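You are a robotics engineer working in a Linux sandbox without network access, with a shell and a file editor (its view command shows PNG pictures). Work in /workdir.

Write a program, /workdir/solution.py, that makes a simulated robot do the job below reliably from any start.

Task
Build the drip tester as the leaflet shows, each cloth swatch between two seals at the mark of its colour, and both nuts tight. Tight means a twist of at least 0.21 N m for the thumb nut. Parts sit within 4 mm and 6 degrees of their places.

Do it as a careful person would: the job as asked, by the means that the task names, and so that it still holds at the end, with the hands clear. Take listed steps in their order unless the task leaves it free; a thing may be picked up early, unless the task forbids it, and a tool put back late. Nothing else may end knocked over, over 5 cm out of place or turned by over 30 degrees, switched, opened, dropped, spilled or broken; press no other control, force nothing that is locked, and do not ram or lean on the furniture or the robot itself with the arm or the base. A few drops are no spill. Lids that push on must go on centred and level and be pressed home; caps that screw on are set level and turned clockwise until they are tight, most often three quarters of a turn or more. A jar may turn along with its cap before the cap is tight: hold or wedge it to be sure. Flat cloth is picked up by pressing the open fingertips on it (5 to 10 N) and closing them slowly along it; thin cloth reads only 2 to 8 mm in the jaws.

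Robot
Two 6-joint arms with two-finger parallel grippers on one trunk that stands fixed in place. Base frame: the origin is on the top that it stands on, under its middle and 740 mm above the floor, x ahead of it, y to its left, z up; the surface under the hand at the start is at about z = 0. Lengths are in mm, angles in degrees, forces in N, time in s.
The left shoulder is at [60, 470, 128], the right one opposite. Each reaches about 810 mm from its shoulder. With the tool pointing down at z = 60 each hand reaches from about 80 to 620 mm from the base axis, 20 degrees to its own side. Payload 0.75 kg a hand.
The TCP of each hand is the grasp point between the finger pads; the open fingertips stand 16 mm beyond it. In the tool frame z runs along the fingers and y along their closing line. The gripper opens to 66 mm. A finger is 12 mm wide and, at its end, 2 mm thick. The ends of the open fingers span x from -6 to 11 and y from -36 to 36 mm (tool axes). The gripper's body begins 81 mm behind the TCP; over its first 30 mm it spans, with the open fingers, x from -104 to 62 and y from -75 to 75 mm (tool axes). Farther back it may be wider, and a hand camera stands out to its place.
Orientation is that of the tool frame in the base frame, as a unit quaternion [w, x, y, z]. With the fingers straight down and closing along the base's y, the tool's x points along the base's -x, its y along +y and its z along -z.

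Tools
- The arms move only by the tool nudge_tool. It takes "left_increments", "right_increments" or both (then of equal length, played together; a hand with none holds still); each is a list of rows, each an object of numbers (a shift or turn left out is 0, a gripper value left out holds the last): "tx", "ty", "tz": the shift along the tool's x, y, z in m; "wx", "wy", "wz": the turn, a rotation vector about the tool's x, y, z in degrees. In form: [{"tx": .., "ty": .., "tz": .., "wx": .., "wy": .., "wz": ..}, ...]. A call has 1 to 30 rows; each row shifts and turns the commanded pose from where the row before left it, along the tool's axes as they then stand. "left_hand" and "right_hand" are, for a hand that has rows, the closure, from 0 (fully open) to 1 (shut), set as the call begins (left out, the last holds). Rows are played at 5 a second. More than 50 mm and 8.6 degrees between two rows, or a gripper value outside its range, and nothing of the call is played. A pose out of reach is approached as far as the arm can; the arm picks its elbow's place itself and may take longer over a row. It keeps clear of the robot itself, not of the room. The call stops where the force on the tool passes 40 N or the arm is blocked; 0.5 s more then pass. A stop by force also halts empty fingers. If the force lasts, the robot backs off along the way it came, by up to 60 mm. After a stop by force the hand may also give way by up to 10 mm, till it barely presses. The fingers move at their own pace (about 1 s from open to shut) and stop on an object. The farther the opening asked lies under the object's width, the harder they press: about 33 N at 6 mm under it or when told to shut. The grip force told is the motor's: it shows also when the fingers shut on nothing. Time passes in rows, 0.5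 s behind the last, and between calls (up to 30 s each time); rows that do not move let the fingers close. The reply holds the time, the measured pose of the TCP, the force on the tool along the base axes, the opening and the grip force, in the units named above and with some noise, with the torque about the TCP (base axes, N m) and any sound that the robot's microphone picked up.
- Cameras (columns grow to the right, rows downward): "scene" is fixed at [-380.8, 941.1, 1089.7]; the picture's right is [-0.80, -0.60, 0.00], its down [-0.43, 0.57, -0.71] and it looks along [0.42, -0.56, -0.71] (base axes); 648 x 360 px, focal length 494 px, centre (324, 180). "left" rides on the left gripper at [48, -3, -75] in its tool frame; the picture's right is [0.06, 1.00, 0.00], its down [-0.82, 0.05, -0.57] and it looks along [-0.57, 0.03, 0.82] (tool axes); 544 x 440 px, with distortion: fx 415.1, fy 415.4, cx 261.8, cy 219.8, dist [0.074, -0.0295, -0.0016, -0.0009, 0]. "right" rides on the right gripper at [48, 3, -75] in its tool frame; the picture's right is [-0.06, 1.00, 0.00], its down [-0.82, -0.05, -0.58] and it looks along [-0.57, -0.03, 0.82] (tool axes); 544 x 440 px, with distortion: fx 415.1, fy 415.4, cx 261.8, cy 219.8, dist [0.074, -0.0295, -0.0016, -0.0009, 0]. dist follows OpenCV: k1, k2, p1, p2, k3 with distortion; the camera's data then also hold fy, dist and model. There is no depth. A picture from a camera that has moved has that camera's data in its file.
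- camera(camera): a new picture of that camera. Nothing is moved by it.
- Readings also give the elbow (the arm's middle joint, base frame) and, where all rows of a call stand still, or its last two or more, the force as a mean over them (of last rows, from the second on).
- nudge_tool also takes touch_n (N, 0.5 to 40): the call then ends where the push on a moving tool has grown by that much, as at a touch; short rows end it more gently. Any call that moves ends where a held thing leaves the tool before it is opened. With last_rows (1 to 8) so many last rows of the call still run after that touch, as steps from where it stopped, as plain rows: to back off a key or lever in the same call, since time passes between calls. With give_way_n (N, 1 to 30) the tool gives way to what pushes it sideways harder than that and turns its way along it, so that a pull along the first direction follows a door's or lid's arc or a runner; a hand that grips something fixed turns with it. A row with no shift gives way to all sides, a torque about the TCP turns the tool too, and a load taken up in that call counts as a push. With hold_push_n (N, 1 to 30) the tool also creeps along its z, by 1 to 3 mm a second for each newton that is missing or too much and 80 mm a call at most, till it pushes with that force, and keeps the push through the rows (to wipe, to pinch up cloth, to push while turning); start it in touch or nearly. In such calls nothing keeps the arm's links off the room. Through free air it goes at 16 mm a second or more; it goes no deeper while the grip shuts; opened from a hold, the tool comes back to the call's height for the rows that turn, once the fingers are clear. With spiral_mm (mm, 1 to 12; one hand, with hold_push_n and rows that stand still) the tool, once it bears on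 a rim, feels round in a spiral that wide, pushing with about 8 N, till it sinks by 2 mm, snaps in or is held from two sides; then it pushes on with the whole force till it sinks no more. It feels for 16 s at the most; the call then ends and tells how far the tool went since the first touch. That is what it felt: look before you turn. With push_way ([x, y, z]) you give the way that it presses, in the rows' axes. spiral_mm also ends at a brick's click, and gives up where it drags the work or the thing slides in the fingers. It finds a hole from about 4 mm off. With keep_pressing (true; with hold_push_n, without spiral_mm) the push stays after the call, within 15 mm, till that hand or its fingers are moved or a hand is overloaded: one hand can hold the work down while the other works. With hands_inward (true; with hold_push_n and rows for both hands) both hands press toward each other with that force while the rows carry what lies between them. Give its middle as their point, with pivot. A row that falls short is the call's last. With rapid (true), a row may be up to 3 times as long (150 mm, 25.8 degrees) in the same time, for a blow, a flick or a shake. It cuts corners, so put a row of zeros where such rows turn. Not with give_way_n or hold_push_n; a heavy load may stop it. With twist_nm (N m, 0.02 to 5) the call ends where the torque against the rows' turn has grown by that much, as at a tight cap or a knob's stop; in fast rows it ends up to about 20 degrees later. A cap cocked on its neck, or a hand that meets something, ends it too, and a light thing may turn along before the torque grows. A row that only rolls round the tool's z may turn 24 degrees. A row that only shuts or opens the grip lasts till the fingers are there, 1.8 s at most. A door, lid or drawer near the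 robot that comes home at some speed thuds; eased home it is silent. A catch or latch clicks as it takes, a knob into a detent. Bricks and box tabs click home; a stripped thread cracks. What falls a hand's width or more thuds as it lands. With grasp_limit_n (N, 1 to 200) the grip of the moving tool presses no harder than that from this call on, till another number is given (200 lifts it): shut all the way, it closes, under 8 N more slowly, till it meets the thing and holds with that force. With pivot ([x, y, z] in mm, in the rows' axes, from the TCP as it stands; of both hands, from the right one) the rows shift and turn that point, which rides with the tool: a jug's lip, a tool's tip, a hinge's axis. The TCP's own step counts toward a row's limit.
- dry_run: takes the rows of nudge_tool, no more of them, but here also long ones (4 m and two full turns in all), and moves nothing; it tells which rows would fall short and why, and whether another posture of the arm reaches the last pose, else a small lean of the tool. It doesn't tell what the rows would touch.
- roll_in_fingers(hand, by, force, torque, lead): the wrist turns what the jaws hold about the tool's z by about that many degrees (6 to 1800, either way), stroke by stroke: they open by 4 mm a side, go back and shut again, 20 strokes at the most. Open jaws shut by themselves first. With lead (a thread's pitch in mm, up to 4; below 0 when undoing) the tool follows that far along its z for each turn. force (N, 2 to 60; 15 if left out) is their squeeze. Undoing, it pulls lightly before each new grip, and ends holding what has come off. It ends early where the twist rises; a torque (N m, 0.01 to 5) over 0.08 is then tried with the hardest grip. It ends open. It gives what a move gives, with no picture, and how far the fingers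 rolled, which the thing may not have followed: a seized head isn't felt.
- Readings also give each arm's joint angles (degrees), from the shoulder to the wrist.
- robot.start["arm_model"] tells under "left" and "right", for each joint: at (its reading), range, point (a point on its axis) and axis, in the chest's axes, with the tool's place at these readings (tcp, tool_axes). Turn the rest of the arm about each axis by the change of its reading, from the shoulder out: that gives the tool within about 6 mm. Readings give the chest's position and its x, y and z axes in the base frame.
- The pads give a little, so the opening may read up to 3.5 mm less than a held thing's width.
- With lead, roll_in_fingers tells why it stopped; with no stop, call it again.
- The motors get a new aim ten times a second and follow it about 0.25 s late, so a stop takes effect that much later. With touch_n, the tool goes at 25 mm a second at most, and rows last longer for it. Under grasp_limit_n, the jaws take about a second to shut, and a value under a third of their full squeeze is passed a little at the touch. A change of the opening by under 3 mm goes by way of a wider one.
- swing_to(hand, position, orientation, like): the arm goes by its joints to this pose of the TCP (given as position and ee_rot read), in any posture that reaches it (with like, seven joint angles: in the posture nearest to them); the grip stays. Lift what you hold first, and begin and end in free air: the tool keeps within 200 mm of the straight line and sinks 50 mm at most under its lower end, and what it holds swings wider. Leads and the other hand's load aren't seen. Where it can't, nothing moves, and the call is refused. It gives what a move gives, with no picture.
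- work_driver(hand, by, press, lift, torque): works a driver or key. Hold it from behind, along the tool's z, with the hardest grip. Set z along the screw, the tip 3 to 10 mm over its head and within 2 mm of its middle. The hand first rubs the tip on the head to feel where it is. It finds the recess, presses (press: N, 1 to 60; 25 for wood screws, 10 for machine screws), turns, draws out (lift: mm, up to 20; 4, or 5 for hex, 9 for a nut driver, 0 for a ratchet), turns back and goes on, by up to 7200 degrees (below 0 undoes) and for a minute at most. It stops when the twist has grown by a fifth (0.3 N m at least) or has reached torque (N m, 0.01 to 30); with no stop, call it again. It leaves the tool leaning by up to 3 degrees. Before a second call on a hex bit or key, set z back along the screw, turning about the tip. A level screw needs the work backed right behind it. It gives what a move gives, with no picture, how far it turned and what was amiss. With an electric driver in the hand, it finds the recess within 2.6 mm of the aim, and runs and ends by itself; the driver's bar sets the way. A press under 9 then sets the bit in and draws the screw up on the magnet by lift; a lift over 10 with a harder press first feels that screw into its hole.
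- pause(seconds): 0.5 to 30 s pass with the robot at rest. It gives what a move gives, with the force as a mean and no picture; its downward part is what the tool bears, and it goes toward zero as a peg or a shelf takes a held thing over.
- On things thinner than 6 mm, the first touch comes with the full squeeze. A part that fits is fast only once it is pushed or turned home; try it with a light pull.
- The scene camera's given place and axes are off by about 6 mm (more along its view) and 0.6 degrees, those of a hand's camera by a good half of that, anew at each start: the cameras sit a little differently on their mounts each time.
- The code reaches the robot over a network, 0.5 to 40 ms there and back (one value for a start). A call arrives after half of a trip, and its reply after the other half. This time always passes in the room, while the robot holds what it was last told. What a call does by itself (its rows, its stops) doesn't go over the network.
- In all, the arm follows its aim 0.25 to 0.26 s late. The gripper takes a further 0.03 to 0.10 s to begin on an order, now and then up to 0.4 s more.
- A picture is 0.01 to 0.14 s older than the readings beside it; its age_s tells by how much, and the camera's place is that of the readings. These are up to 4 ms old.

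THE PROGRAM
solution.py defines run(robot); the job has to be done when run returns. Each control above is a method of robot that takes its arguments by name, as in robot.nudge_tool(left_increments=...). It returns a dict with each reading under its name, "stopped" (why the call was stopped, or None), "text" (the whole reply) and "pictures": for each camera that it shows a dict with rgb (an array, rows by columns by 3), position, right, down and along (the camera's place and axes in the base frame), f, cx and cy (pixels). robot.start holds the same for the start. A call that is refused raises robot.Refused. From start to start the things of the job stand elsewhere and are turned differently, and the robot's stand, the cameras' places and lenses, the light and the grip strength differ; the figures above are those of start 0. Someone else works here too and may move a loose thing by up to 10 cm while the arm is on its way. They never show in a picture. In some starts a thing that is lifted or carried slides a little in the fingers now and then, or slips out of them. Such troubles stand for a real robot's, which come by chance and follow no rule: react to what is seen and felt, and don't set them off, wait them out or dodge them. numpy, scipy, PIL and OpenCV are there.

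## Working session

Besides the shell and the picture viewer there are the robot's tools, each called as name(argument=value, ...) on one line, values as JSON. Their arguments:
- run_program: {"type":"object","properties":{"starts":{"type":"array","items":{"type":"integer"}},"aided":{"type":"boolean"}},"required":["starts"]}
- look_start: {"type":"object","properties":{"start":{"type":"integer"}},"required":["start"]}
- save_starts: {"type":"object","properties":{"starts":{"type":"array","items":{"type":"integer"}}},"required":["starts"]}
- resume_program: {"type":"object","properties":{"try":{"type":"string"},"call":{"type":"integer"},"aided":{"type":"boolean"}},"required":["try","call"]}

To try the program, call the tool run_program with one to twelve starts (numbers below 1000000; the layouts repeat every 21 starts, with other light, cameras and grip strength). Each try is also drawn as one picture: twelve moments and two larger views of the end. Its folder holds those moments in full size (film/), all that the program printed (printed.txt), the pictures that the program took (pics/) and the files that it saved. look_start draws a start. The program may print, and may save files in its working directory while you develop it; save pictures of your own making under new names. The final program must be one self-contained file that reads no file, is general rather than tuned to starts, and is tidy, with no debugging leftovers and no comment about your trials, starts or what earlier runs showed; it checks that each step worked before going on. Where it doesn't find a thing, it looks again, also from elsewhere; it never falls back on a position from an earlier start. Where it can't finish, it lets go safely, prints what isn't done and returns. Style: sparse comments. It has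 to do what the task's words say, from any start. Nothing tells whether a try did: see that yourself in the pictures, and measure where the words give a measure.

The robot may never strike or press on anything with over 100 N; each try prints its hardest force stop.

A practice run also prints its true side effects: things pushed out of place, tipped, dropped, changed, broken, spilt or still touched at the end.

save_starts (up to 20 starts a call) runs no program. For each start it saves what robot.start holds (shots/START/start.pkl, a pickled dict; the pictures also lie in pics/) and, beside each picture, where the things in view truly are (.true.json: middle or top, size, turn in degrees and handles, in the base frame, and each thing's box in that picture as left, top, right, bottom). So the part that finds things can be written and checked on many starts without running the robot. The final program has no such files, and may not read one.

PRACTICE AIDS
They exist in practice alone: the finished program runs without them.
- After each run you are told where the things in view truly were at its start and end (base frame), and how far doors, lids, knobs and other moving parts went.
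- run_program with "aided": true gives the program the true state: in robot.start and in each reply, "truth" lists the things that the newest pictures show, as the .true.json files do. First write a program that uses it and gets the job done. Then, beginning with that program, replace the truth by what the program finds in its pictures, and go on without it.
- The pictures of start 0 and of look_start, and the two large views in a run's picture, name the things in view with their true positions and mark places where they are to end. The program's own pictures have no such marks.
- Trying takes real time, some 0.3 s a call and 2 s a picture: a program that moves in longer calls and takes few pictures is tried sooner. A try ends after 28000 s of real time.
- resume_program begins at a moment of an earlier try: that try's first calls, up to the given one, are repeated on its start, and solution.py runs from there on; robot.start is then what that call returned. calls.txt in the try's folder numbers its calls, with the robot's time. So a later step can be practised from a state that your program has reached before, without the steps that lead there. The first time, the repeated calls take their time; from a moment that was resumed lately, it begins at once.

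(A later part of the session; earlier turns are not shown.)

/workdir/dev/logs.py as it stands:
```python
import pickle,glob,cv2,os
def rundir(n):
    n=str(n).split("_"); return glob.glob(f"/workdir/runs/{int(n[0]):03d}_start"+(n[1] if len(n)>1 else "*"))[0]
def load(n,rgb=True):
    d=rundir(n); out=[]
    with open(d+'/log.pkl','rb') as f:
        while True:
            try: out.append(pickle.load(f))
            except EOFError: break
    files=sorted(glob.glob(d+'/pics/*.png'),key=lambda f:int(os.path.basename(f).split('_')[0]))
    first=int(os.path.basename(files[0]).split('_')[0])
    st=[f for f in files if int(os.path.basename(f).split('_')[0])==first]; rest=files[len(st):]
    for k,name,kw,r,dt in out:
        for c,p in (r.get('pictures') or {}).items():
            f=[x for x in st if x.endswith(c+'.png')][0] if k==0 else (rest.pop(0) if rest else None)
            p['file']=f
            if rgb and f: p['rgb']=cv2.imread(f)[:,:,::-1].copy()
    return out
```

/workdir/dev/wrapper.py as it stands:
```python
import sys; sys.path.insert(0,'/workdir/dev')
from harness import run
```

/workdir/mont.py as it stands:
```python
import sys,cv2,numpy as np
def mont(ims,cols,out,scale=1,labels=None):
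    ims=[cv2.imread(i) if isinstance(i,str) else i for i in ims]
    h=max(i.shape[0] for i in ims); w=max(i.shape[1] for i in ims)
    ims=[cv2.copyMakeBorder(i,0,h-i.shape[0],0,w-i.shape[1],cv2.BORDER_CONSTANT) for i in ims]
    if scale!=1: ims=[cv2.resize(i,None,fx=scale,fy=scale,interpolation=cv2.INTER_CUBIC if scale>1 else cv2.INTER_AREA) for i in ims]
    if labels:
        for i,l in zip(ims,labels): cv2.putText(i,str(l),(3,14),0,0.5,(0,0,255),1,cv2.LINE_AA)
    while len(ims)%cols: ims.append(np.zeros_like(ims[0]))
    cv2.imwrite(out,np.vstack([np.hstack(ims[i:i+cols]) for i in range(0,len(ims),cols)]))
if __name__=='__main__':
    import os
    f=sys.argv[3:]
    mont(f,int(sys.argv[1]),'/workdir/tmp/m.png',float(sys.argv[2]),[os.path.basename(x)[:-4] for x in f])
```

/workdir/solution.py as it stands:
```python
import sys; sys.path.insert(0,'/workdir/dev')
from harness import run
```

```bash
cd /workdir; cat dev/v2.py; cat dev/p1.py; cat dev/p4.py; cat dev/lib.py | head -60
```

```text
# survey evaluation over many logs: python v2.py 8_0 8_1 ...
from lib import *
import json,multiprocessing as mp,os
def truth_of(start):
    out=[]
    for f in glob.glob(f'/workdir/shots/{start%21}/pics/*.true.json'):
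        d=json.load(open(f)); out+= d if isinstance(d,list) else d.get('things',d.get('truth'))
    return out
def views_of(run):
    L=load(run); w=World(); H={h:Hand(w.belief,h) for h in SIDE}; views=[]; last=L[0][3]; truth=[]
    for k,n,kw,r,dt in L:
        truth+=r.get('truth',[])
        if n=='nudge_tool': last=r
        if n=='camera' and kw['camera']!='scene':
            h=kw['camera']; H[h].q=inverse(h,rpose(last,h)); H[h].width=last[h+'_grip_width']
            v=View(r['pictures'][h],H[h]); v.k=k; views.append(v)
    views=views[:16]
    ok=[w.calibrate(H[h],[v for v in views if v.arm is H[h]][:8]) for h in SIDE]
    return w,H,views,truth,ok
def one(run):
    cv2.setNumThreads(1)
    w,H,views,truth,ok=views_of(run); t=time.time()
    see=World.see; seen=set()
    def s2(s,*a): see(s,*a); seen.update(s.things)
    World.see=s2; w.survey(views); World.see=see; truth+=truth_of(int(run.split('_')[1])); tb=w.table.cloud
    out=[];errs=[]
    for th in w.things:
        c=apply(th.pose,th.kind.height/2*UP); d=[np.array(a['centre'][:2])-c[:2] for a in truth if NAME.get(a['name'])==th.kind.name]; d=min(d,key=norm) if d else None
        if d is not None and norm(d)<15 and not th.lost: errs.append(norm(d))
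        elif th.kind not in (NUT,BLOCK,LEAFLET,FUNNEL,TUBE) or th.lost or len(w.all_of(th.kind))>th.kind.count: out.append('%s%s@%.0f,%.0f'%(th.kind.name,'?'*th.lost,*c[:2])+('/%.0f'%heading(th.pose[:,0]) if not th.kind.round else ''))
        if th.pose[2,2]<.99: out.append('%s tilt %.0f'%(th.kind.name,angle_between(th.pose[:3,2],UP)))
    out+=['[pruned %s@%.0f,%.0f %.2f]'%(t.kind.name,*t.pose[:2,3],t.credit) for t in seen if t not in w.things]+['(weak %s %.2f)'%(t.kind.name,t.credit) for t in w.things if t.credit<.3]
    out+=['L%.0f,%.0f,%.0f %.1f'%(*t.pose[:2,3],heading(t.pose[:,0]),t.credit) for t in w.all_of(LEAFLET)]
    return '%s %s %.0fs err %.1f/%.1f miss %s | %s'%(run,'' if all(ok) else ok,time.time()-t,np.mean(errs),max(errs),[k.name for k in w.missing()],' '.join(out))
if __name__=='__main__':
    with mp.Pool(2) as p:
        for s in p.imap(one,sys.argv[1:]): print(s,flush=True)
# offline plan check on survey logs
from v2 import *
class FR: pass
def mk(run):
    L=load(run); r=FR(); r.start=L[0][3]; job=Job(r); w=job.world; H={a.name:a for a in job.arms}; views=[]
    for k,n,kw,rr,dt in L:
        if n=='nudge_tool': [a.read(rr) for a in job.arms]
        if len(views)==16 and n=='nudge_tool': break
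        if n=='camera': views.append(View(rr['pictures'][kw['camera']],H[kw['camera']]))
    qs=[a.q for a in job.arms]
    for h in SIDE: w.calibrate(H[h],[v for v in views if v.arm is H[h]])
    w.survey(views)
    for a,q in zip(job.arms,qs): a.q=q; a.robot=None
    job.robot=None
    return job
Arm.allowed=lambda s,p: True
def one(run):
    import harness; cv2.setNumThreads(1); f='/workdir/tmp/job_%s.pkl'%run
    if not os.path.exists(f): harness.P(open(f,'wb')).dump(mk(run))
    job=harness.restore(f); job.world.failed=[]; job.shunted=collections.Counter(); job.steps=leaflet_steps(job.loose(BASE)[0]); out=[]; t0=time.time()
    for step in job.steps:
        while seats:=[s for s in step if not s.done]:
            try: t,tr,seat=job.next_move(seats)
            except Exception as e: out.append('FAIL %s %r'%(seats[0].kind.name,e)); break
            out.append('%s%s:%s%.0f/%.0f'%('' if seat.support and seat.support.kind is not BLOCK else '>>' if seat.support else '>',t.kind.name[:4],tr.arm.name[0],angle_between(tr.relative[:3,2],-UP),tr.cost))
            t.put(seat.support,seat.place,frame(),np.zeros(6)); seat.thing=t; seat.done=True
            if len(out)>40: break
        if 'FAIL' in out[-1]: break
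    return '%s %.0fs '%(run,time.time()-t0)+' '.join(out)
if __name__=='__main__':
    with mp.Pool(2) as p:
        for s in p.imap(one,sys.argv[1:]): print(s,flush=True)
# plan from a checkpoint till the step is done: p4.py run call [kind flip]
from lib import *
import harness
Arm.allowed=lambda s,p: norm((p[:3,3]-SHOULDER[s.name])[:2])>170 and norm(p[:2,3])>60
def plan(job,n=6):
    step=[st for st in job.steps if not all(s.done for s in st)][0]; out=[]
    while (seats:=[s for s in step if not s.done]) and len(out)<n:
        t0=time.time(); job.examine=lambda *a:0
        try: t,tr,seat=job.next_move(seats)
        except Trouble as e: out.append('FAIL '+str(e)); break
        out.append('%s(%.0f)%s tilt %.0f w%.0f at %s c%.0f -> %s(%.0f) %s [%.0fs]'%(t.kind.name[:4],tipping(t.pose),tr.arm.name[0],angle_between(tr.relative[:3,2],-UP),tr.width,apply(inv(tr.relative),PAD).round(),tr.cost,seat.support.kind.name[:4] if seat.support else '',tipping(seat.pose),seat.pose[:2,3].round(),time.time()-t0))
        seat.take(t); seat.done=True
    return out
if __name__=='__main__':
    job=harness.restore(rundir(sys.argv[1])+'/ck/%04d.pkl'%int(sys.argv[2]))
    job.shunted.clear()
    if len(sys.argv)>3:
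        t=[t for t in job.loose(harness.KN[sys.argv[3]])][0]; print(tipping(t.pose))
        if sys.argv[4]=='flip': t.offset=t.offset@frame(t.kind.height*UP,rot_y(180))
        else: t.put(None,frame(t.pose[:3,3]*[1,1,0]),t.kind.resting(int(sys.argv[4])),[1]*6)
    print('\n'.join(plan(job)))
import os,sys,glob,time,pickle; sys.path[:0]=['/workdir/dev','/workdir']
for f in sorted(glob.glob(os.environ.get('SRC','/workdir/src')+'/*.py')): exec(compile(open(f).read(),f,'exec'))
from logs import *
from mont import mont
np.set_printoptions(precision=2,suppress=True,linewidth=170)
def rpose(r,h):
    q=r[h+'_ee_rot']; return frame(r[h+'_position'],Rotation.from_quat([q[1],q[2],q[3],q[0]]).as_matrix())
NAME={'drip tester base':'base','white lower plate':'white plate','teal upper plate':'teal plate','tube yoke':'yoke','drip cup':'cup','spacer sleeve':'sleeve','rubber seal':'seal','blue swatch hoop':'blue hoop','orange swatch hoop':'orange hoop','water tube':'tube','funnel':'funnel'}
def overlay(w,v,z=2,text=True):
    im=cv2.resize((255*(np.clip(v.image,0,255)[:,:,::-1]/255.)**.8).astype(np.uint8),None,fx=z,fy=z,interpolation=cv2.INTER_CUBIC); C=v.arm.camera; lab=[]
    for t in w.things:
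        e=w.edges(v,t)
        if not len(e[0]): continue
        uv,n=v.trace(C,apply(t.pose,e[0]),e[1]@t.pose[:3,:3].T)
        for u,nn,s in zip(uv,n,e[2]):
            tt=np.array([-nn[1],nn[0]]); p=[tuple(((u+k*tt+.5)*z*16-8).astype(int).tolist()) for k in (-1,1)]; cv2.line(im,*p,(255,0,255) if t.lost else (0,0,255) if DISTINCT[tuple(s)] else (0,200,0),1,cv2.LINE_AA,4)
        lab.append((uv.mean(0),t.kind.name[:6]+(' %.2f'%t.agreement if t.agreement is not None else '')))
    im=cv2.rotate(im,cv2.ROTATE_180)
    if text:
        for u,s in lab: cv2.putText(im,s,tuple(((v.size-u)*z+[8,-14*z]).astype(int).tolist()),0,.3*z,(255,60,0),z//2+1 if z>2 else 1,cv2.LINE_AA)
    return im
def compare(w,truth):
    out=[]
    for t in w.things:
        c=apply(t.pose,t.kind.height/2*UP); d=[np.array(a['centre'][:2])-c[:2] for a in truth if NAME.get(a['name'])==t.kind.name]; d=min(d,key=norm) if d else None
        out.append('%s%s %s'%(t.kind.name,'?'*t.lost,('err %.1f %.1f'%tuple(d)) if d is not None and norm(d)<40 else 'at %.0f %.0f'%tuple(c[:2]))+(' tilt %.0f'%angle_between(t.pose[:3,2],UP) if t.pose[2,2]<.9999 else ''))
    return '; '.join(out)
Shape.gloss=None; Thing.views=[]; World.seats=[]; Arm.span=0; Job.slipped=None; Job.baffled=True; Thing.credit=0  # for old checkpoints
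```

```bash
cd /workdir/dev; export OMP_NUM_THREADS=1 OPENBLAS_NUM_THREADS=1; ls ../tmp/job_*; time python v2.py 8_0 8_1 8_4 8_6 8_7 8_10 8_11 17_12 17_13 17_14 17_19 17_25 18_44 18_51 2>&1 | cut -c1-260
```

```text
8_0 [None, None] 15s err 7.0/11.4 miss [] | funnel tilt 76 L531,39,-88 3.2
8_1 [None, None] 21s err 6.2/9.3 miss ['tube'] | (weak leaflet 0.20) L484,149,-94 0.2
8_4 [None, None] 14s err 4.4/6.3 miss [] | (weak seal 0.20) L534,-84,-90 2.5
8_6 [None, None] 14s err 5.7/8.5 miss [] | funnel tilt 77 L506,-40,-84 2.6
8_7 [None, None] 17s err 4.8/7.2 miss [] | funnel tilt 68 L487,106,-89 2.2
8_10 [None, None] 18s err 3.6/5.9 miss [] | (weak wooden block 0.18) L487,174,-94 1.9
8_11 [None, None] 14s err 3.6/7.1 miss [] | L528,-0,-89 2.1
17_12 [None, None] 14s err 6.1/7.9 miss [] | L536,-113,-95 2.9
17_13 [None, None] 17s err 3.6/7.0 miss ['seal'] | seal@238,532 (weak funnel 0.28) (weak nut 0.27) L535,99,-89 2.2
17_14 [None, None] 13s err 2.3/4.5 miss [] | seal@353,407 sleeve@267,410 (weak wooden block -0.11) L492,-44,-86 3.3
17_19 [None, None] 20s err 2.6/3.6 miss ['nut'] | funnel tilt 69 seal@240,489 sleeve@287,572 L482,107,-91 0.5
17_25 [None, None] 14s err 4.3/6.3 miss [] | cup@528,358 (weak seal 0.15) L531,-86,-93 2.8
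18_44 [None, None] 16s err 2.8/4.0 miss [] | L502,-103,-96 2.9
18_51 [None, None] 14s err 2.8/6.9 miss [] | L536,-55,-87 3.1ls: cannot access '../tmp/job_*': No such file or directory

real	2m0.924s
user	3m56.713s
sys	0m1.233s
```

```bash
cd /workdir/dev; export OMP_NUM_THREADS=1 OPENBLAS_NUM_THREADS=1; SRC=/workdir/src_019 python v2.py 8_1 17_13 17_19 17_14 2>&1 | cut -c1-260; time python p1.py 8_0 8_4 8_6 8_7 8_10 8_11 17_12 17_14 18_51 18_43 2>&1 | cut -c1-420
```

```text
8_1 [None, None] 22s err 6.1/9.3 miss ['tube'] | (weak leaflet 0.20) L484,149,-94 0.2
17_13 [None, None] 17s err 3.5/6.9 miss ['seal'] | seal@238,532 (weak funnel 0.29) L535,99,-89 2.2
17_19 [None, None] 22s err 2.6/3.6 miss ['nut'] | funnel tilt 69 seal@240,489 sleeve@287,572 L482,107,-91 0.5
17_14 [None, None] 14s err 2.4/4.3 miss [] | seal@354,407 sleeve@268,410 (weak wooden block -0.04) L493,-44,-86 3.3
8_0 8s slee:l10/1 slee:r10/1 cup:l10/0 cup:l10/1 whit:l10/0 seal:l10/1 seal:l10/1 oran:r10/1 blue:r30/6 seal:l10/0 >>funn:l35/5 seal:l10/0 teal:r20/3 nut:r0/0 >nut:r10/0 nut:l0/0 tube:r20/3 tube:l20/3 yoke:r30/4 funn:l20/0 funn:l20/0
8_4 11s slee:l10/1 >slee:l10/1 slee:r10/1 cup:l10/1 cup:l30/4 >whit:l10/0 whit:r10/1 seal:l10/2 seal:l30/7 blue:r10/1 oran:r10/1 seal:l10/2 >>funn:l10/0 seal:r10/1 teal:r10/0 nut:r0/0 nut:r0/0 tube:r0/0 tube:r0/1 yoke:r20/0 funn:l40/4 >funn:l10/0 funn:r20/0
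8_6 8s slee:l10/1 slee:l40/8 cup:l10/1 cup:l20/2 whit:l20/3 seal:l10/1 seal:l20/4 oran:r10/1 blue:r10/1 seal:l10/0 >>funn:l60/12 seal:l20/4 teal:r10/0 nut:r0/0 >nut:r10/0 nut:l0/0 tube:r0/0 tube:r10/2 yoke:r20/0 funn:l30/2 funn:l40/7
8_7 8s slee:l10/1 slee:l10/1 cup:l10/0 cup:l10/1 whit:l10/0 seal:l10/1 seal:l10/1 oran:l10/1 >blue:r10/1 blue:l10/1 seal:l10/0 seal:l10/0 teal:l10/0 nut:l0/0 >nut:r0/1 nut:l0/0 tube:l40/6 >tube:r10/0 tube:l0/0 yoke:r50/8 funn:l20/0 funn:l40/3
8_10 8s slee:l10/1 slee:l20/2 cup:l10/0 cup:l10/1 whit:l10/0 seal:l10/1 seal:l10/1 oran:r10/1 blue:r10/3 seal:l10/0 seal:l10/0 teal:r10/0 nut:r0/0 >nut:r0/1 nut:l0/0 tube:r10/1 tube:r20/4 yoke:r20/1 funn:l20/1 funn:l20/2
8_11 7s slee:l10/1 slee:l30/5 cup:l10/0 cup:l10/1 whit:l10/0 seal:l10/1 seal:l10/1 blue:r10/0 oran:r10/1 seal:l10/1 >>funn:l10/0 seal:l10/1 teal:r10/0 nut:r0/0 >nut:r0/1 nut:l0/0 tube:r10/1 tube:r20/3 yoke:r20/1 funn:l20/0 funn:r30/1
17_12 10s slee:l10/1 >slee:l10/0 slee:r10/1 cup:r10/0 cup:l20/3 whit:r20/3 seal:l10/1 seal:r10/2 oran:r10/1 blue:r10/1 seal:l10/0 >>funn:l10/0 seal:l30/6 teal:r30/6 nut:r0/0 >nut:r20/2 nut:r0/0 tube:r0/0 tube:r0/0 yoke:r20/1 funn:r20/0 funn:l30/2
17_14 8s slee:l10/1 slee:l30/5 cup:l10/0 cup:l10/2 whit:l10/0 seal:l10/1 seal:l10/1 blue:r10/1 oran:r10/1 seal:l10/0 seal:l10/1 teal:r10/0 nut:r0/0 >nut:r10/0 nut:l0/0 tube:r10/1 tube:r20/2 yoke:r20/1 funn:l20/0 funn:l30/3
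18_51 6s slee:l10/1 slee:l40/8 cup:l10/1 cup:l20/2 whit:l20/3 seal:l10/1 seal:r10/1 blue:r10/0 oran:r10/0 seal:l10/0 seal:r20/3 teal:r10/0 nut:r0/0 nut:r0/1 tube:r0/0 tube:r0/0 yoke:r20/0 funn:l30/2 funn:r40/3
18_43 8s slee:l10/1 slee:l10/1 cup:l10/0 cup:l0/1 whit:l10/0 seal:l10/1 seal:l10/1 oran:r10/1 blue:r30/6 seal:l10/1 >>funn:l10/1 seal:l10/0 teal:r20/3 nut:r0/0 >nut:r10/0 nut:l0/0 tube:r20/3 tube:l30/6 yoke:r40/5 funn:l20/0 funn:l20/0
real	2m9.295s
user	4m4.010s
sys	0m0.726s
```

```bash
cd /workdir; rm -f tmp/counter; cp dev/wrapper.py solution.py; rm -rf src_020; cp -r src src_020; df -h . | tail -1; du -sh runs
```

```text
/dev/vda        252G  5.6G   76G   7% /
2.6G	runs
```

run_program(starts=[66,67,68,69,70,71,72,73,74,75,76,77])

```text
start 66: the program ran to its end; ended at 841 s after 614 calls; force stops 0; side effects: none; picture: runs/020_start66/film.png
truly, at the start (base frame, mm): drip tester base middle [273.0, -41.0, 63.0], turned -84.0 degrees; white lower plate middle [470.0, 97.0, 17.0], turned -88.0 degrees; teal upper plate middle [397.0, -175.0, 14.0], turned -85.0 degrees; tube yoke middle [360.0, -477.0, 9.0], turned 88.0 degrees; drip cup middle [134.0, 207.0, 18.0], turned 153.0 degrees; spacer sleeve middle [243.0, 185.0, 25.0], turned -60.0 degrees; rubber seal middle [324.0, 191.0, 4.0], turned -75.0 degrees; rubber seal middle [337.0, 326.0, 4.0], turned -95.0 degrees; blue swatch hoop middle [302.0, -343.0, 4.0], turned 161.0 degrees; water tube middle [167.0, -305.0, 60.0], turned -172.0 degrees; funnel middle [247.0, 285.0, 28.0], turned -61.0 degrees; drip cup middle [167.0, 355.0, 18.0], turned 107.0 degrees; spacer sleeve middle [494.0, 417.0, 25.0], turned -43.0 degrees; rubber seal middle [325.0, 261.0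, 4.0], turned -94.0 degrees; rubber seal middle [386.0, 512.0, 4.0], turned 131.0 degrees; water tube middle [474.0, -205.0, 60.0], turned 141.0 degrees
truly, at the end (base frame, mm): drip tester base middle [273.0, -41.0, 63.0], turned -84.0 degrees; white lower plate middle [273.0, -41.0, 81.0], turned -84.0 degrees; teal upper plate middle [273.0, -40.0, 112.0], turned 96.0 degrees; tube yoke middle [360.0, -477.0, 9.0], turned 88.0 degrees; water tube middle [167.0, -305.0, 60.0], turned -172.0 degrees; funnel middle [247.0, 285.0, 28.0], turned -61.0 degrees; orange swatch hoop middle [277.0, -80.0, 86.0], turned -128.0 degrees; water tube middle [474.0, -205.0, 60.0], turned 141.0 degrees; thumb nut middle [262.0, 65.0, 116.0], turned 83.0 degrees; thumb nut middle [283.0, -146.0, 116.0], turned 9.0 degrees; funnel block middle [418.0, 355.0, 13.0], turned -90.0 degrees; leaflet middle [630.0, 7.0, 133.0], turned -91.0 degrees
group 1 real 1209 troubles 4 drops 3 open ['tube', 'tube']

start 67: the program ran to its end; ended at 1230 s after 1604 calls; force stops 0; side effects: none; picture: runs/020_start67/film.png
truly, at the start (base frame, mm): drip tester base middle [289.0, -107.0, 63.0], turned -89.0 degrees; white lower plate middle [418.0, 80.0, 17.0], turned -90.0 degrees; teal upper plate middle [422.0, -192.0, 14.0], turned -87.0 degrees; tube yoke middle [544.0, -485.0, 9.0], turned -148.0 degrees; drip cup middle [251.0, 227.0, 18.0], turned 116.0 degrees; spacer sleeve middle [618.0, 266.0, 25.0], turned -43.0 degrees; rubber seal middle [291.0, 95.0, 4.0], turned -60.0 degrees; rubber seal middle [303.0, 328.0, 4.0], turned -180.0 degrees; blue swatch hoop middle [388.0, -464.0, 4.0], turned -8.0 degrees; water tube middle [206.0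, -301.0, 60.0], turned 79.0 degrees; funnel middle [275.0, 101.0, 36.0], turned 139.0 degrees; drip cup middle [522.0, 359.0, 18.0], turned 133.0 degrees; spacer sleeve middle [135.0, 277.0, 25.0], turned 164.0 degrees; rubber seal middle [328.0, 250.0, 4.0], turned -89.0 degrees; rubber seal middle [203.0, 428.0, 4.0], turned -46.0 degrees; orange swatch hoop middle [148.0, -44.0, 4.0], turned -76.0 degrees
truly, at the end (base frame, mm): drip tester base middle [289.0, -107.0, 63.0], turned -89.0 degrees; white lower plate middle [289.0, -108.0, 81.0], turned -89.0 degrees; teal upper plate middle [289.0, -107.0, 112.0], turned -89.0 degrees; tube yoke middle [290.0, -107.0, 227.0], turned -89.0 degrees; spacer sleeve middle [292.0, -213.0, 39.0], turned -140.0 degrees; rubber seal middle [290.0, -148.0, 94.0], turned -14.0 degrees; water tube middle [288.0, -67.0, 168.0], turned -131.0 degrees; funnel middle [291.0, -148.0, 247.0], turned 73.0 degrees; drip cup middle [290.0, -148.0, 32.0], turned 89.0 degrees; spacer sleeve middle [286.0, -1.0, 39.0], turned -180.0 degrees; rubber seal middle [290.0, -147.0, 78.0], turned -179.0 degrees; orange swatch hoop middle [289.0, -148.0, 86.0], turned -27.0 degrees; water tube middle [290.0, -147.0, 168.0], turned -173.0 degrees; funnel middle [289.0, -68.0, 247.0], turned 131.0 degrees; thumb nut middle [291.0, -213.0, 116.0], turned 129.0 degrees; thumb nut middle [287.0, -1.0, 116.0], turned -173.0 degrees
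group 2 real 1717 troubles 6 drops 3 open []

start 68: the program ran to its end; ended at 1134 s after 1767 calls; force stops 0; side effects: none; picture: runs/020_start68/film.png
truly, at the start (base frame, mm): drip tester base middle [294.0, 6.0, 63.0], turned -90.0 degrees; white lower plate middle [139.0, 155.0, 17.0], turned -98.0 degrees; teal upper plate middle [418.0, -150.0, 14.0], turned -90.0 degrees; tube yoke middle [339.0, -521.0, 9.0], turned 153.0 degrees; drip cup middle [393.0, 237.0, 18.0], turned -16.0 degrees; spacer sleeve middle [247.0, 484.0, 25.0], turned -11.0 degrees; rubber seal middle [439.0, 138.0, 4.0], turned -117.0 degrees; rubber seal middle [244.0, 371.0, 4.0], turned -96.0 degrees; blue swatch hoop middle [166.0, -163.0, 4.0], turned -85.0 degrees; water tube middle [501.0, -247.0, 60.0], turned -96.0 degrees; funnel middle [350.0, 502.0, 28.0], turned -133.0 degrees; drip cup middle [466.0, 35.0, 18.0], turned 24.0 degrees; spacer sleeve middle [179.0, 349.0, 25.0], turned -96.0 degrees; rubber seal middle [230.0, 291.0, 4.0], turned -103.0 degrees; rubber seal middle [308.0, 296.0, 4.0], turned -122.0 degrees; water tube middle [317.0, -222.0, 60.0], turned 113.0 degrees
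truly, at the end (base frame, mm): drip tester base middle [294.0, 6.0, 63.0], turned -90.0 degrees; white lower plate middle [294.0, 6.0, 81.0], turned -90.0 degrees; teal upper plate middle [294.0, 7.0, 112.0], turned -90.0 degrees; tube yoke middle [294.0, 7.0, 227.0], turned -90.0 degrees; water tube middle [295.0, 47.0, 168.0], turned 17.0 degrees; funnel middle [294.0, -32.0, 247.0], turned 137.0 degrees; water tube middle [294.0, -33.0, 168.0], turned 131.0 degrees; funnel middle [295.0, 48.0, 247.0], turned -125.0 degrees; thumb nut middle [294.0, 112.0, 116.0], turned -156.0 degrees; thumb nut middle [294.0, -100.0, 116.0], turned 119.0 degrees; funnel block middle [418.0, 355.0, 13.0], turned -90.0 degrees
group 2 real 1713 troubles 7 drops 3 open []

start 69: the program ran to its end; ended at 882 s after 720 calls; force stops 0; side effects: none; picture: runs/020_start69/film.png
truly, at the start (base frame, mm): drip tester base middle [303.0, -58.0, 63.0], turned -87.0 degrees; white lower plate middle [423.0, 125.0, 17.0], turned -92.0 degrees; teal upper plate middle [439.0, -142.0, 14.0], turned -95.0 degrees; tube yoke middle [465.0, -334.0, 9.0], turned 177.0 degrees; drip cup middle [158.0, 161.0, 18.0], turned -16.0 degrees; spacer sleeve middle [174.0, 324.0, 25.0], turned 42.0 degrees; rubber seal middle [281.0, 178.0, 4.0], turned -102.0 degrees; rubber seal middle [237.0, 300.0, 4.0], turned -96.0 degrees; blue swatch hoop middle [181.0, -226.0, 4.0], turned 167.0 degrees; water tube middle [83.0, -192.0, 60.0], turned -23.0 degrees; funnel middle [293.0, 148.0, 20.0], turned 29.0 degrees; drip cup middle [242.0, 398.0, 18.0], turned 167.0 degrees; spacer sleeve middle [503.0, 209.0, 25.0], turned 71.0 degrees; rubber seal middle [303.0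, 284.0, 4.0], turned -98.0 degrees; orange swatch hoop middle [105.0, -275.0, 4.0], turned -152.0 degrees; water tube middle [389.0, -436.0, 60.0], turned -4.0 degrees
truly, at the end (base frame, mm): drip tester base middle [303.0, -58.0, 63.0], turned -88.0 degrees; white lower plate middle [303.0, -58.0, 81.0], turned -88.0 degrees; teal upper plate middle [303.0, -58.0, 112.0], turned -88.0 degrees; tube yoke middle [465.0, -334.0, 9.0], turned 177.0 degrees; water tube middle [83.0, -192.0, 60.0], turned -23.0 degrees; funnel middle [167.0, 93.0, 17.0], turned -145.0 degrees; rubber seal middle [301.0, -17.0, 94.0], turned -136.0 degrees; water tube middle [389.0, -436.0, 60.0], turned -4.0 degrees; funnel middle [546.0, 323.0, 28.0], turned 143.0 degrees; thumb nut middle [299.0, 48.0, 116.0], turned -156.0 degrees; thumb nut middle [307.0, -164.0, 116.0], turned 8.0 degrees; leaflet middle [600.0, -33.0, 133.0], turned -88.0 degrees; funnel block middle [418.0, 355.0, 13.0], turned -90.0 degrees
group 1 real 1308 troubles 4 drops 3 open ['tube', 'tube']

start 70: the program ran to its end; ended at 531 s after 580 calls; force stops 0; side effects: none; picture: runs/020_start70/film.png
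truly, at the start (base frame, mm): drip tester base middle [256.0, 151.0, 63.0], turned -89.0 degrees; white lower plate middle [380.0, 298.0, 17.0], turned -85.0 degrees; teal upper plate middle [368.0, 0.0, 14.0], turned -90.0 degrees; tube yoke middle [334.0, -204.0, 9.0], turned -59.0 degrees; drip cup middle [175.0, 363.0, 18.0], turned -46.0 degrees; spacer sleeve middle [408.0, 614.0, 25.0], turned 14.0 degrees; rubber seal middle [264.0, 339.0, 4.0], turned -111.0 degrees; blue swatch hoop middle [474.0, -148.0, 4.0], turned 108.0 degrees; water tube middle [436.0, -86.0, 60.0], turned -15.0 degrees; funnel middle [438.0, 546.0, 17.0], turned 107.0 degrees; spacer sleeve middle [486.0, 428.0, 25.0], turned -163.0 degrees; rubber seal middle [282.0, 412.0, 4.0], turned -93.0 degrees; rubber seal middle [293.0, 586.0, 4.0], turned 103.0 degrees; orange swatch hoop middle [143.0, 176.0, 4.0], turned 79.0 degrees; water tube middle [162.0, -276.0, 60.0], turned 71.0 degrees; funnel middle [245.0, 660.0, 28.0], turned 142.0 degrees
truly, at the end (base frame, mm): drip tester base middle [256.0, 151.0, 63.0], turned -89.0 degrees; white lower plate middle [256.0, 151.0, 81.0], turned -89.0 degrees; teal upper plate middle [368.0, 0.0, 14.0], turned -90.0 degrees; tube yoke middle [334.0, -204.0, 9.0], turned -59.0 degrees; drip cup middle [257.0, 111.0, 32.0], turned -59.0 degrees; rubber seal middle [264.0, 339.0, 4.0], turned -111.0 degrees; rubber seal middle [256.0, 191.0, 78.0], turned 166.0 degrees; blue swatch hoop middle [198.0, -59.0, 4.0], turned 108.0 degrees; water tube middle [436.0, -86.0, 60.0], turned -15.0 degrees; drip cup middle [256.0, 191.0, 32.0], turned -78.0 degrees; spacer sleeve middle [258.0, 44.0, 39.0], turned 156.0 degrees; rubber seal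 middle [258.0, 110.0, 78.0], turned -167.0 degrees; orange swatch hoop middle [258.0, 111.0, 86.0], turned 49.0 degrees; water tube middle [162.0, -276.0, 60.0], turned 71.0 degrees; funnel middle [245.0, 660.0, 28.0], turned 142.0 degrees; thumb nut middle [149.0, 23.0, 8.0], turned -60.0 degrees
group 0 real 843 troubles 3 drops 3 open ['blue hoop', 'seal']

start 71: the program ran to its end; ended at 966 s after 681 calls; force stops 0; side effects: none; picture: runs/020_start71/film.png
truly, at the start (base frame, mm): drip tester base middle [275.0, 108.0, 63.0], turned -97.0 degrees; white lower plate middle [405.0, 191.0, 17.0], turned -90.0 degrees; teal upper plate middle [401.0, -74.0, 14.0], turned -95.0 degrees; tube yoke middle [535.0, -326.0, 9.0], turned 101.0 degrees; drip cup middle [48.0, 127.0, 18.0], turned -138.0 degrees; spacer sleeve middle [582.0, 535.0, 25.0], turned -51.0 degrees; rubber seal middle [330.0, 285.0, 4.0], turned -90.0 degrees; rubber seal middle [291.0, 438.0, 4.0], turned -91.0 degrees; blue swatch hoop middle [402.0, -253.0, 4.0], turned 32.0 degrees; water tube middle [240.0, -234.0, 60.0], turned 98.0 degrees; funnel middle [250.0, 359.0, 28.0], turned -10.0 degrees; drip cup middle [85.0, 315.0, 18.0], turned 13.0 degrees; spacer sleeve middle [318.0, 510.0, 25.0], turned 68.0 degrees; rubber seal middle [354.0, 380.0, 4.0], turned -85.0 degrees; rubber seal middle [342.0, 606.0, 4.0], turned -30.0 degrees; orange swatch hoop middle [222.0, -393.0, 4.0], turned -40.0 degrees
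truly, at the end (base frame, mm): drip tester base middle [274.0, 103.0, 63.0], turned -97.0 degrees; white lower plate middle [274.0, 103.0, 81.0], turned -98.0 degrees; teal upper plate middle [274.0, 103.0, 112.0], turned -97.0 degrees; tube yoke middle [274.0, 104.0, 227.0], turned 83.0 degrees; water tube middle [279.0, 143.0, 168.0], turned 151.0 degrees; funnel middle [279.0, 144.0, 247.0], turned 166.0 degrees; water tube middle [269.0, 64.0, 168.0], turned -71.0 degrees; funnel middle [270.0, 63.0, 247.0], turned 61.0 degrees; thumb nut middle [288.0, 208.0, 116.0], turned 8.0 degrees; thumb nut middle [261.0, -2.0, 116.0], turned -129.0 degrees; funnel block middle [418.0, 455.0, 13.0], turned -90.0 degrees
group 3 real 1350 troubles 3 drops 2 open []

start 72: the program ran to its end; ended at 1185 s after 967 calls; force stops 0; side effects: none; picture: runs/020_start72/film.png
truly, at the start (base frame, mm): drip tester base middle [211.0, -89.0, 63.0], turned -105.0 degrees; white lower plate middle [429.0, 41.0, 17.0], turned -91.0 degrees; teal upper plate middle [428.0, -235.0, 14.0], turned -87.0 degrees; tube yoke middle [523.0, -448.0, 9.0], turned 44.0 degrees; drip cup middle [241.0, 114.0, 18.0], turned -70.0 degrees; spacer sleeve middle [276.0, 220.0, 25.0], turned -23.0 degrees; rubber seal middle [342.0, 4.0, 4.0], turned 95.0 degrees; rubber seal middle [341.0, 237.0, 4.0], turned -116.0 degrees; blue swatch hoop middle [79.0, -290.0, 4.0], turned -56.0 degrees; water tube middle [269.0, -566.0, 60.0], turned 120.0 degrees; funnel middle [137.0, 218.0, 28.0], turned -47.0 degrees; drip cup middle [433.0, 399.0, 18.0], turned 112.0 degrees; spacer sleeve middle [143.0, 136.0, 25.0], turned -108.0 degrees; rubber seal middle [338.0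, 100.0, 4.0], turned -91.0 degrees; rubber seal middle [193.0, 351.0, 4.0], turned 152.0 degrees; orange swatch hoop middle [273.0, -288.0, 4.0], turned -68.0 degrees
truly, at the end (base frame, mm): drip tester base middle [211.0, -89.0, 63.0], turned -105.0 degrees; white lower plate middle [212.0, -88.0, 81.0], turned -105.0 degrees; teal upper plate middle [211.0, -88.0, 112.0], turned -105.0 degrees; tube yoke middle [211.0, -87.0, 227.0], turned 76.0 degrees; funnel middle [202.0, -125.0, 247.0], turned -61.0 degrees; water tube middle [201.0, -127.0, 168.0], turned -113.0 degrees; funnel middle [221.0, -49.0, 247.0], turned 87.0 degrees; thumb nut middle [238.0, 14.0, 116.0], turned 149.0 degrees; thumb nut middle [185.0, -191.0, 116.0], turned -55.0 degrees; funnel block middle [418.0, 255.0, 13.0], turned -90.0 degrees
group 2 real 1620 troubles 4 drops 3 open []

start 73: the program ran to its end; ended at 446 s after 367 calls; force stops 0; side effects: none; picture: runs/020_start73/film.png
truly, at the start (base frame, mm): drip tester base middle [220.0, 30.0, 63.0], turned 93.0 degrees; white lower plate middle [405.0, 202.0, 17.0], turned -88.0 degrees; teal upper plate middle [375.0, -104.0, 14.0], turned 103.0 degrees; tube yoke middle [406.0, -313.0, 9.0], turned -114.0 degrees; drip cup middle [490.0, 542.0, 18.0], turned 155.0 degrees; spacer sleeve middle [344.0, 530.0, 25.0], turned 90.0 degrees; rubber seal middle [296.0, 207.0, 4.0], turned -82.0 degrees; rubber seal middle [290.0, 382.0, 4.0], turned -94.0 degrees; blue swatch hoop middle [207.0, -353.0, 4.0], turned -2.0 degrees; funnel middle [119.0, 316.0, 28.0], turned 140.0 degrees; drip cup middle [96.0, 187.0, 18.0], turned 87.0 degrees; spacer sleeve middle [581.0, 477.0,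 25.0], turned -115.0 degrees; rubber seal middle [208.0, 316.0, 4.0], turned 105.0 degrees; rubber seal middle [240.0, 475.0, 4.0], turned -113.0 degrees; orange swatch hoop middle [109.0, -193.0, 4.0], turned -22.0 degrees; water tube middle [280.0, -289.0, 60.0], turned 45.0 degrees
truly, at the end (base frame, mm): drip tester base middle [220.0, 30.0, 63.0], turned 93.0 degrees; white lower plate middle [221.0, 31.0, 81.0], turned -87.0 degrees; teal upper plate middle [375.0, -104.0, 14.0], turned 103.0 degrees; tube yoke middle [406.0, -313.0, 9.0], turned -114.0 degrees; drip cup middle [218.0, 70.0, 32.0], turned -156.0 degrees; rubber seal middle [223.0, -10.0, 78.0], turned -125.0 degrees; rubber seal middle [218.0, 70.0, 78.0], turned 30.0 degrees; funnel middle [119.0, 316.0, 28.0], turned 140.0 degrees; drip cup middle [223.0, -10.0, 32.0], turned 100.0 degrees; rubber seal middle [208.0, 316.0, 4.0], turned 105.0 degrees; rubber seal middle [240.0, 475.0, 4.0], turned -113.0 degrees; orange swatch hoop middle [219.0, 71.0, 86.0], turned -3.0 degrees; water tube middle [280.0, -289.0, 60.0], turned 45.0 degrees; funnel middle [210.0, 398.0, 28.0], turned 14.0 degrees; thumb nut middle [322.0, -379.0, 8.0], turned 49.0 degrees; funnel block middle [418.0, 405.0, 13.0], turned -90.0 degrees
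group 0 real 674 troubles 4 drops 3 open ['blue hoop', 'seal']

start 74: the program ran to its end; ended at 777 s after 608 calls; force stops 0; side effects: none; picture: runs/020_start74/film.png
truly, at the start (base frame, mm): drip tester base middle [293.0, -10.0, 63.0], turned -90.0 degrees; white lower plate middle [421.0, 17.0, 17.0], turned 102.0 degrees; teal upper plate middle [367.0, -225.0, 14.0], turned 180.0 degrees; tube yoke middle [420.0, -486.0, 9.0], turned -45.0 degrees; drip cup middle [76.0, 134.0, 18.0], turned 123.0 degrees; spacer sleeve middle [442.0, 487.0, 25.0], turned -138.0 degrees; rubber seal middle [265.0, 190.0, 4.0], turned -100.0 degrees; blue swatch hoop middle [522.0, -308.0, 4.0], turned -35.0 degrees; water tube middle [227.0, -388.0, 60.0], turned 23.0 degrees; funnel middle [166.0, 166.0, 28.0], turned 43.0 degrees; drip cup middle [152.0, -28.0, 18.0], turned 69.0 degrees; spacer sleeve middle [258.0, 467.0, 25.0], turned 34.0 degrees; rubber seal middle [345.0, 248.0, 4.0], turned -76.0 degrees; rubber seal middle [344.0, 446.0, 4.0], turned -117.0 degrees; orange swatch hoop middle [165.0, -239.0, 4.0], turned 6.0 degrees; water tube middle [299.0, -532.0, 60.0], turned -102.0 degrees
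truly, at the end (base frame, mm): drip tester base middle [293.0, -10.0, 63.0], turned -90.0 degrees; white lower plate middle [293.0, -10.0, 81.0], turned 90.0 degrees; teal upper plate middle [293.0, -10.0, 112.0], turned -90.0 degrees; tube yoke middle [420.0, -486.0, 9.0], turned -45.0 degrees; water tube middle [227.0, -388.0, 60.0], turned 23.0 degrees; funnel middle [166.0, 166.0, 28.0], turned 43.0 degrees; water tube middle [299.0, -532.0, 60.0], turned -102.0 degrees; funnel middle [418.0, 396.0, 38.0], turned -160.0 degrees; thumb nut middle [293.0, -116.0, 116.0], turned 117.0 degrees; thumb nut middle [293.0, 96.0, 116.0], turned 178.0 degrees; funnel block middle [418.0, 355.0, 13.0], turned -90.0 degrees; leaflet middle [614.0, -1.0, 133.0], turned -92.0 degrees
group 1 real 1126 troubles 3 drops 3 open ['tube', 'tube']

start 75: the program ran to its end; ended at 584 s after 234 calls; force stops 0; side effects: none; picture: runs/020_start75/film.png
truly, at the start (base frame, mm): drip tester base middle [191.0, -119.0, 63.0], turned 113.0 degrees; white lower plate middle [112.0, 167.0, 17.0], turned -97.0 degrees; teal upper plate middle [400.0, -232.0, 14.0], turned -92.0 degrees; tube yoke middle [476.0, -525.0, 9.0], turned -111.0 degrees; drip cup middle [451.0, 134.0, 18.0], turned 71.0 degrees; spacer sleeve middle [439.0, 68.0, 25.0], turned -54.0 degrees; rubber seal middle [362.0, 87.0, 4.0], turned -96.0 degrees; rubber seal middle [284.0, 280.0, 4.0], turned -106.0 degrees; blue swatch hoop middle [167.0, -579.0, 4.0], turned -133.0 degrees; water tube middle [192.0, -363.0, 60.0], turned -64.0 degrees; funnel middle [305.0, 237.0, 28.0], turned 57.0 degrees; drip cup middle [366.0, -13.0, 18.0], turned 83.0 degrees; spacer sleeve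 middle [208.0, 282.0, 25.0], turned -95.0 degrees; rubber seal middle [217.0, 124.0, 4.0], turned -100.0 degrees; rubber seal middle [391.0, 401.0, 4.0], turned 59.0 degrees; orange swatch hoop middle [275.0, -475.0, 4.0], turned 29.0 degrees
truly, at the end (base frame, mm): drip tester base middle [191.0, -119.0, 63.0], turned 113.0 degrees; white lower plate middle [112.0, 167.0, 17.0], turned -97.0 degrees; teal upper plate middle [400.0, -232.0, 14.0], turned -92.0 degrees; tube yoke middle [476.0, -525.0, 9.0], turned -111.0 degrees; drip cup middle [451.0, 134.0, 18.0], turned 71.0 degrees; spacer sleeve middle [295.0, -10.0, 9.0], turned -59.0 degrees; rubber seal middle [362.0, 87.0, 4.0], turned -96.0 degrees; blue swatch hoop middle [167.0, -579.0, 4.0], turned -133.0 degrees; water tube middle [192.0, -363.0, 60.0], turned -64.0 degrees; funnel middle [305.0, 237.0, 28.0], turned 57.0 degrees; drip cup middle [366.0, -13.0, 18.0], turned 83.0 degrees; spacer sleeve middle [149.0, -22.0, 39.0], turned -133.0 degrees; rubber seal middle [217.0, 124.0, 4.0], turned -100.0 degrees; rubber seal middle [391.0, 401.0, 4.0], turned 59.0 degrees; orange swatch hoop middle [275.0, -475.0, 4.0], turned 29.0 degrees; water tube middle [466.0, -249.0, 60.0], turned -177.0 degrees
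group 0 real 884 troubles 10 drops 1 open ['sleeve', 'cup']

start 76: the program ran to its end; ended at 1062 s after 874 calls; force stops 0; side effects: none; picture: runs/020_start76/film.png
truly, at the start (base frame, mm): drip tester base middle [301.0, 53.0, 63.0], turned -91.0 degrees; white lower plate middle [442.0, 232.0, 17.0], turned 87.0 degrees; teal upper plate middle [458.0, -37.0, 14.0], turned -85.0 degrees; tube yoke middle [513.0, -280.0, 9.0], turned 35.0 degrees; drip cup middle [164.0, 107.0, 18.0], turned 116.0 degrees; spacer sleeve middle [471.0, 593.0, 25.0], turned 52.0 degrees; rubber seal middle [251.0, 245.0, 4.0], turned -94.0 degrees; rubber seal middle [232.0, 444.0, 4.0], turned -98.0 degrees; blue swatch hoop middle [402.0, -235.0, 4.0], turned -127.0 degrees; water tube middle [191.0, 30.0, 60.0], turned -142.0 degrees; funnel middle [247.0, 345.0, 28.0], turned -164.0 degrees; drip cup middle [132.0, 335.0, 18.0], turned -163.0 degrees; spacer sleeve middle [321.0, 232.0, 25.0], turned 81.0 degrees; rubber seal middle [244.0, 345.0, 4.0], turned -90.0 degrees; rubber seal middle [233.0, 532.0, 4.0], turned -96.0 degrees; orange swatch hoop middle [83.0, -97.0, 4.0], turned 160.0 degrees
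truly, at the end (base frame, mm): drip tester base middle [299.0, 53.0, 63.0], turned -91.0 degrees; white lower plate middle [300.0, 53.0, 81.0], turned 89.0 degrees; teal upper plate middle [299.0, 54.0, 112.0], turned -91.0 degrees; tube yoke middle [299.0, 53.0, 227.0], turned 89.0 degrees; water tube middle [300.0, 93.0, 168.0], turned -114.0 degrees; funnel middle [301.0, 93.0, 247.0], turned -136.0 degrees; water tube middle [298.0, 14.0, 168.0], turned -34.0 degrees; funnel middle [298.0, 13.0, 247.0], turned 50.0 degrees; thumb nut middle [298.0, -53.0, 116.0], turned 98.0 degrees; thumb nut middle [301.0, 159.0, 116.0], turned 155.0 degrees; funnel block middle [419.0, 456.0, 13.0], turned -91.0 degrees
group 3 real 1481 troubles 2 drops 2 open []

start 77: the program ran to its end; ended at 1074 s after 1483 calls; force stops 0; side effects: none; picture: runs/020_start77/film.png
truly, at the start (base frame, mm): drip tester base middle [283.0, -11.0, 63.0], turned -80.0 degrees; white lower plate middle [418.0, 130.0, 17.0], turned -90.0 degrees; teal upper plate middle [415.0, -146.0, 14.0], turned -87.0 degrees; tube yoke middle [371.0, -368.0, 9.0], turned -113.0 degrees; drip cup middle [56.0, 280.0, 18.0], turned 165.0 degrees; spacer sleeve middle [266.0, 410.0, 25.0], turned -24.0 degrees; rubber seal middle [244.0, 187.0, 4.0], turned -122.0 degrees; rubber seal middle [225.0, 265.0, 4.0], turned -81.0 degrees; blue swatch hoop middle [249.0, -372.0, 4.0], turned -124.0 degrees; water tube middle [128.0, -3.0, 60.0], turned -70.0 degrees; funnel middle [536.0, 230.0, 28.0], turned 156.0 degrees; drip cup middle [192.0, 469.0, 18.0], turned -138.0 degrees; spacer sleeve middle [265.0, 356.0, 25.0], turned -19.0 degrees; rubber seal middle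 [338.0, 299.0, 4.0], turned 50.0 degrees; rubber seal middle [351.0, 407.0, 4.0], turned -95.0 degrees; orange swatch hoop middle [122.0, -326.0, 4.0], turned 42.0 degrees
truly, at the end (base frame, mm): drip tester base middle [282.0, -11.0, 63.0], turned -81.0 degrees; white lower plate middle [282.0, -11.0, 81.0], turned -81.0 degrees; teal upper plate middle [282.0, -11.0, 112.0], turned -81.0 degrees; tube yoke middle [282.0, -11.0, 227.0], turned 99.0 degrees; water tube middle [289.0, -50.0, 168.0], turned -92.0 degrees; funnel middle [276.0, 28.0, 247.0], turned 97.0 degrees; water tube middle [276.0, 29.0, 168.0], turned -70.0 degrees; funnel middle [287.0, -50.0, 247.0], turned -95.0 degrees; thumb nut middle [265.0, 93.0, 116.0], turned 77.0 degrees; thumb nut middle [299.0, -116.0, 116.0], turned -69.0 degrees; funnel block middle [405.0, 348.0, 13.0], turned -92.0 degrees
group 3 real 1609 troubles 4 drops 2 open []
```

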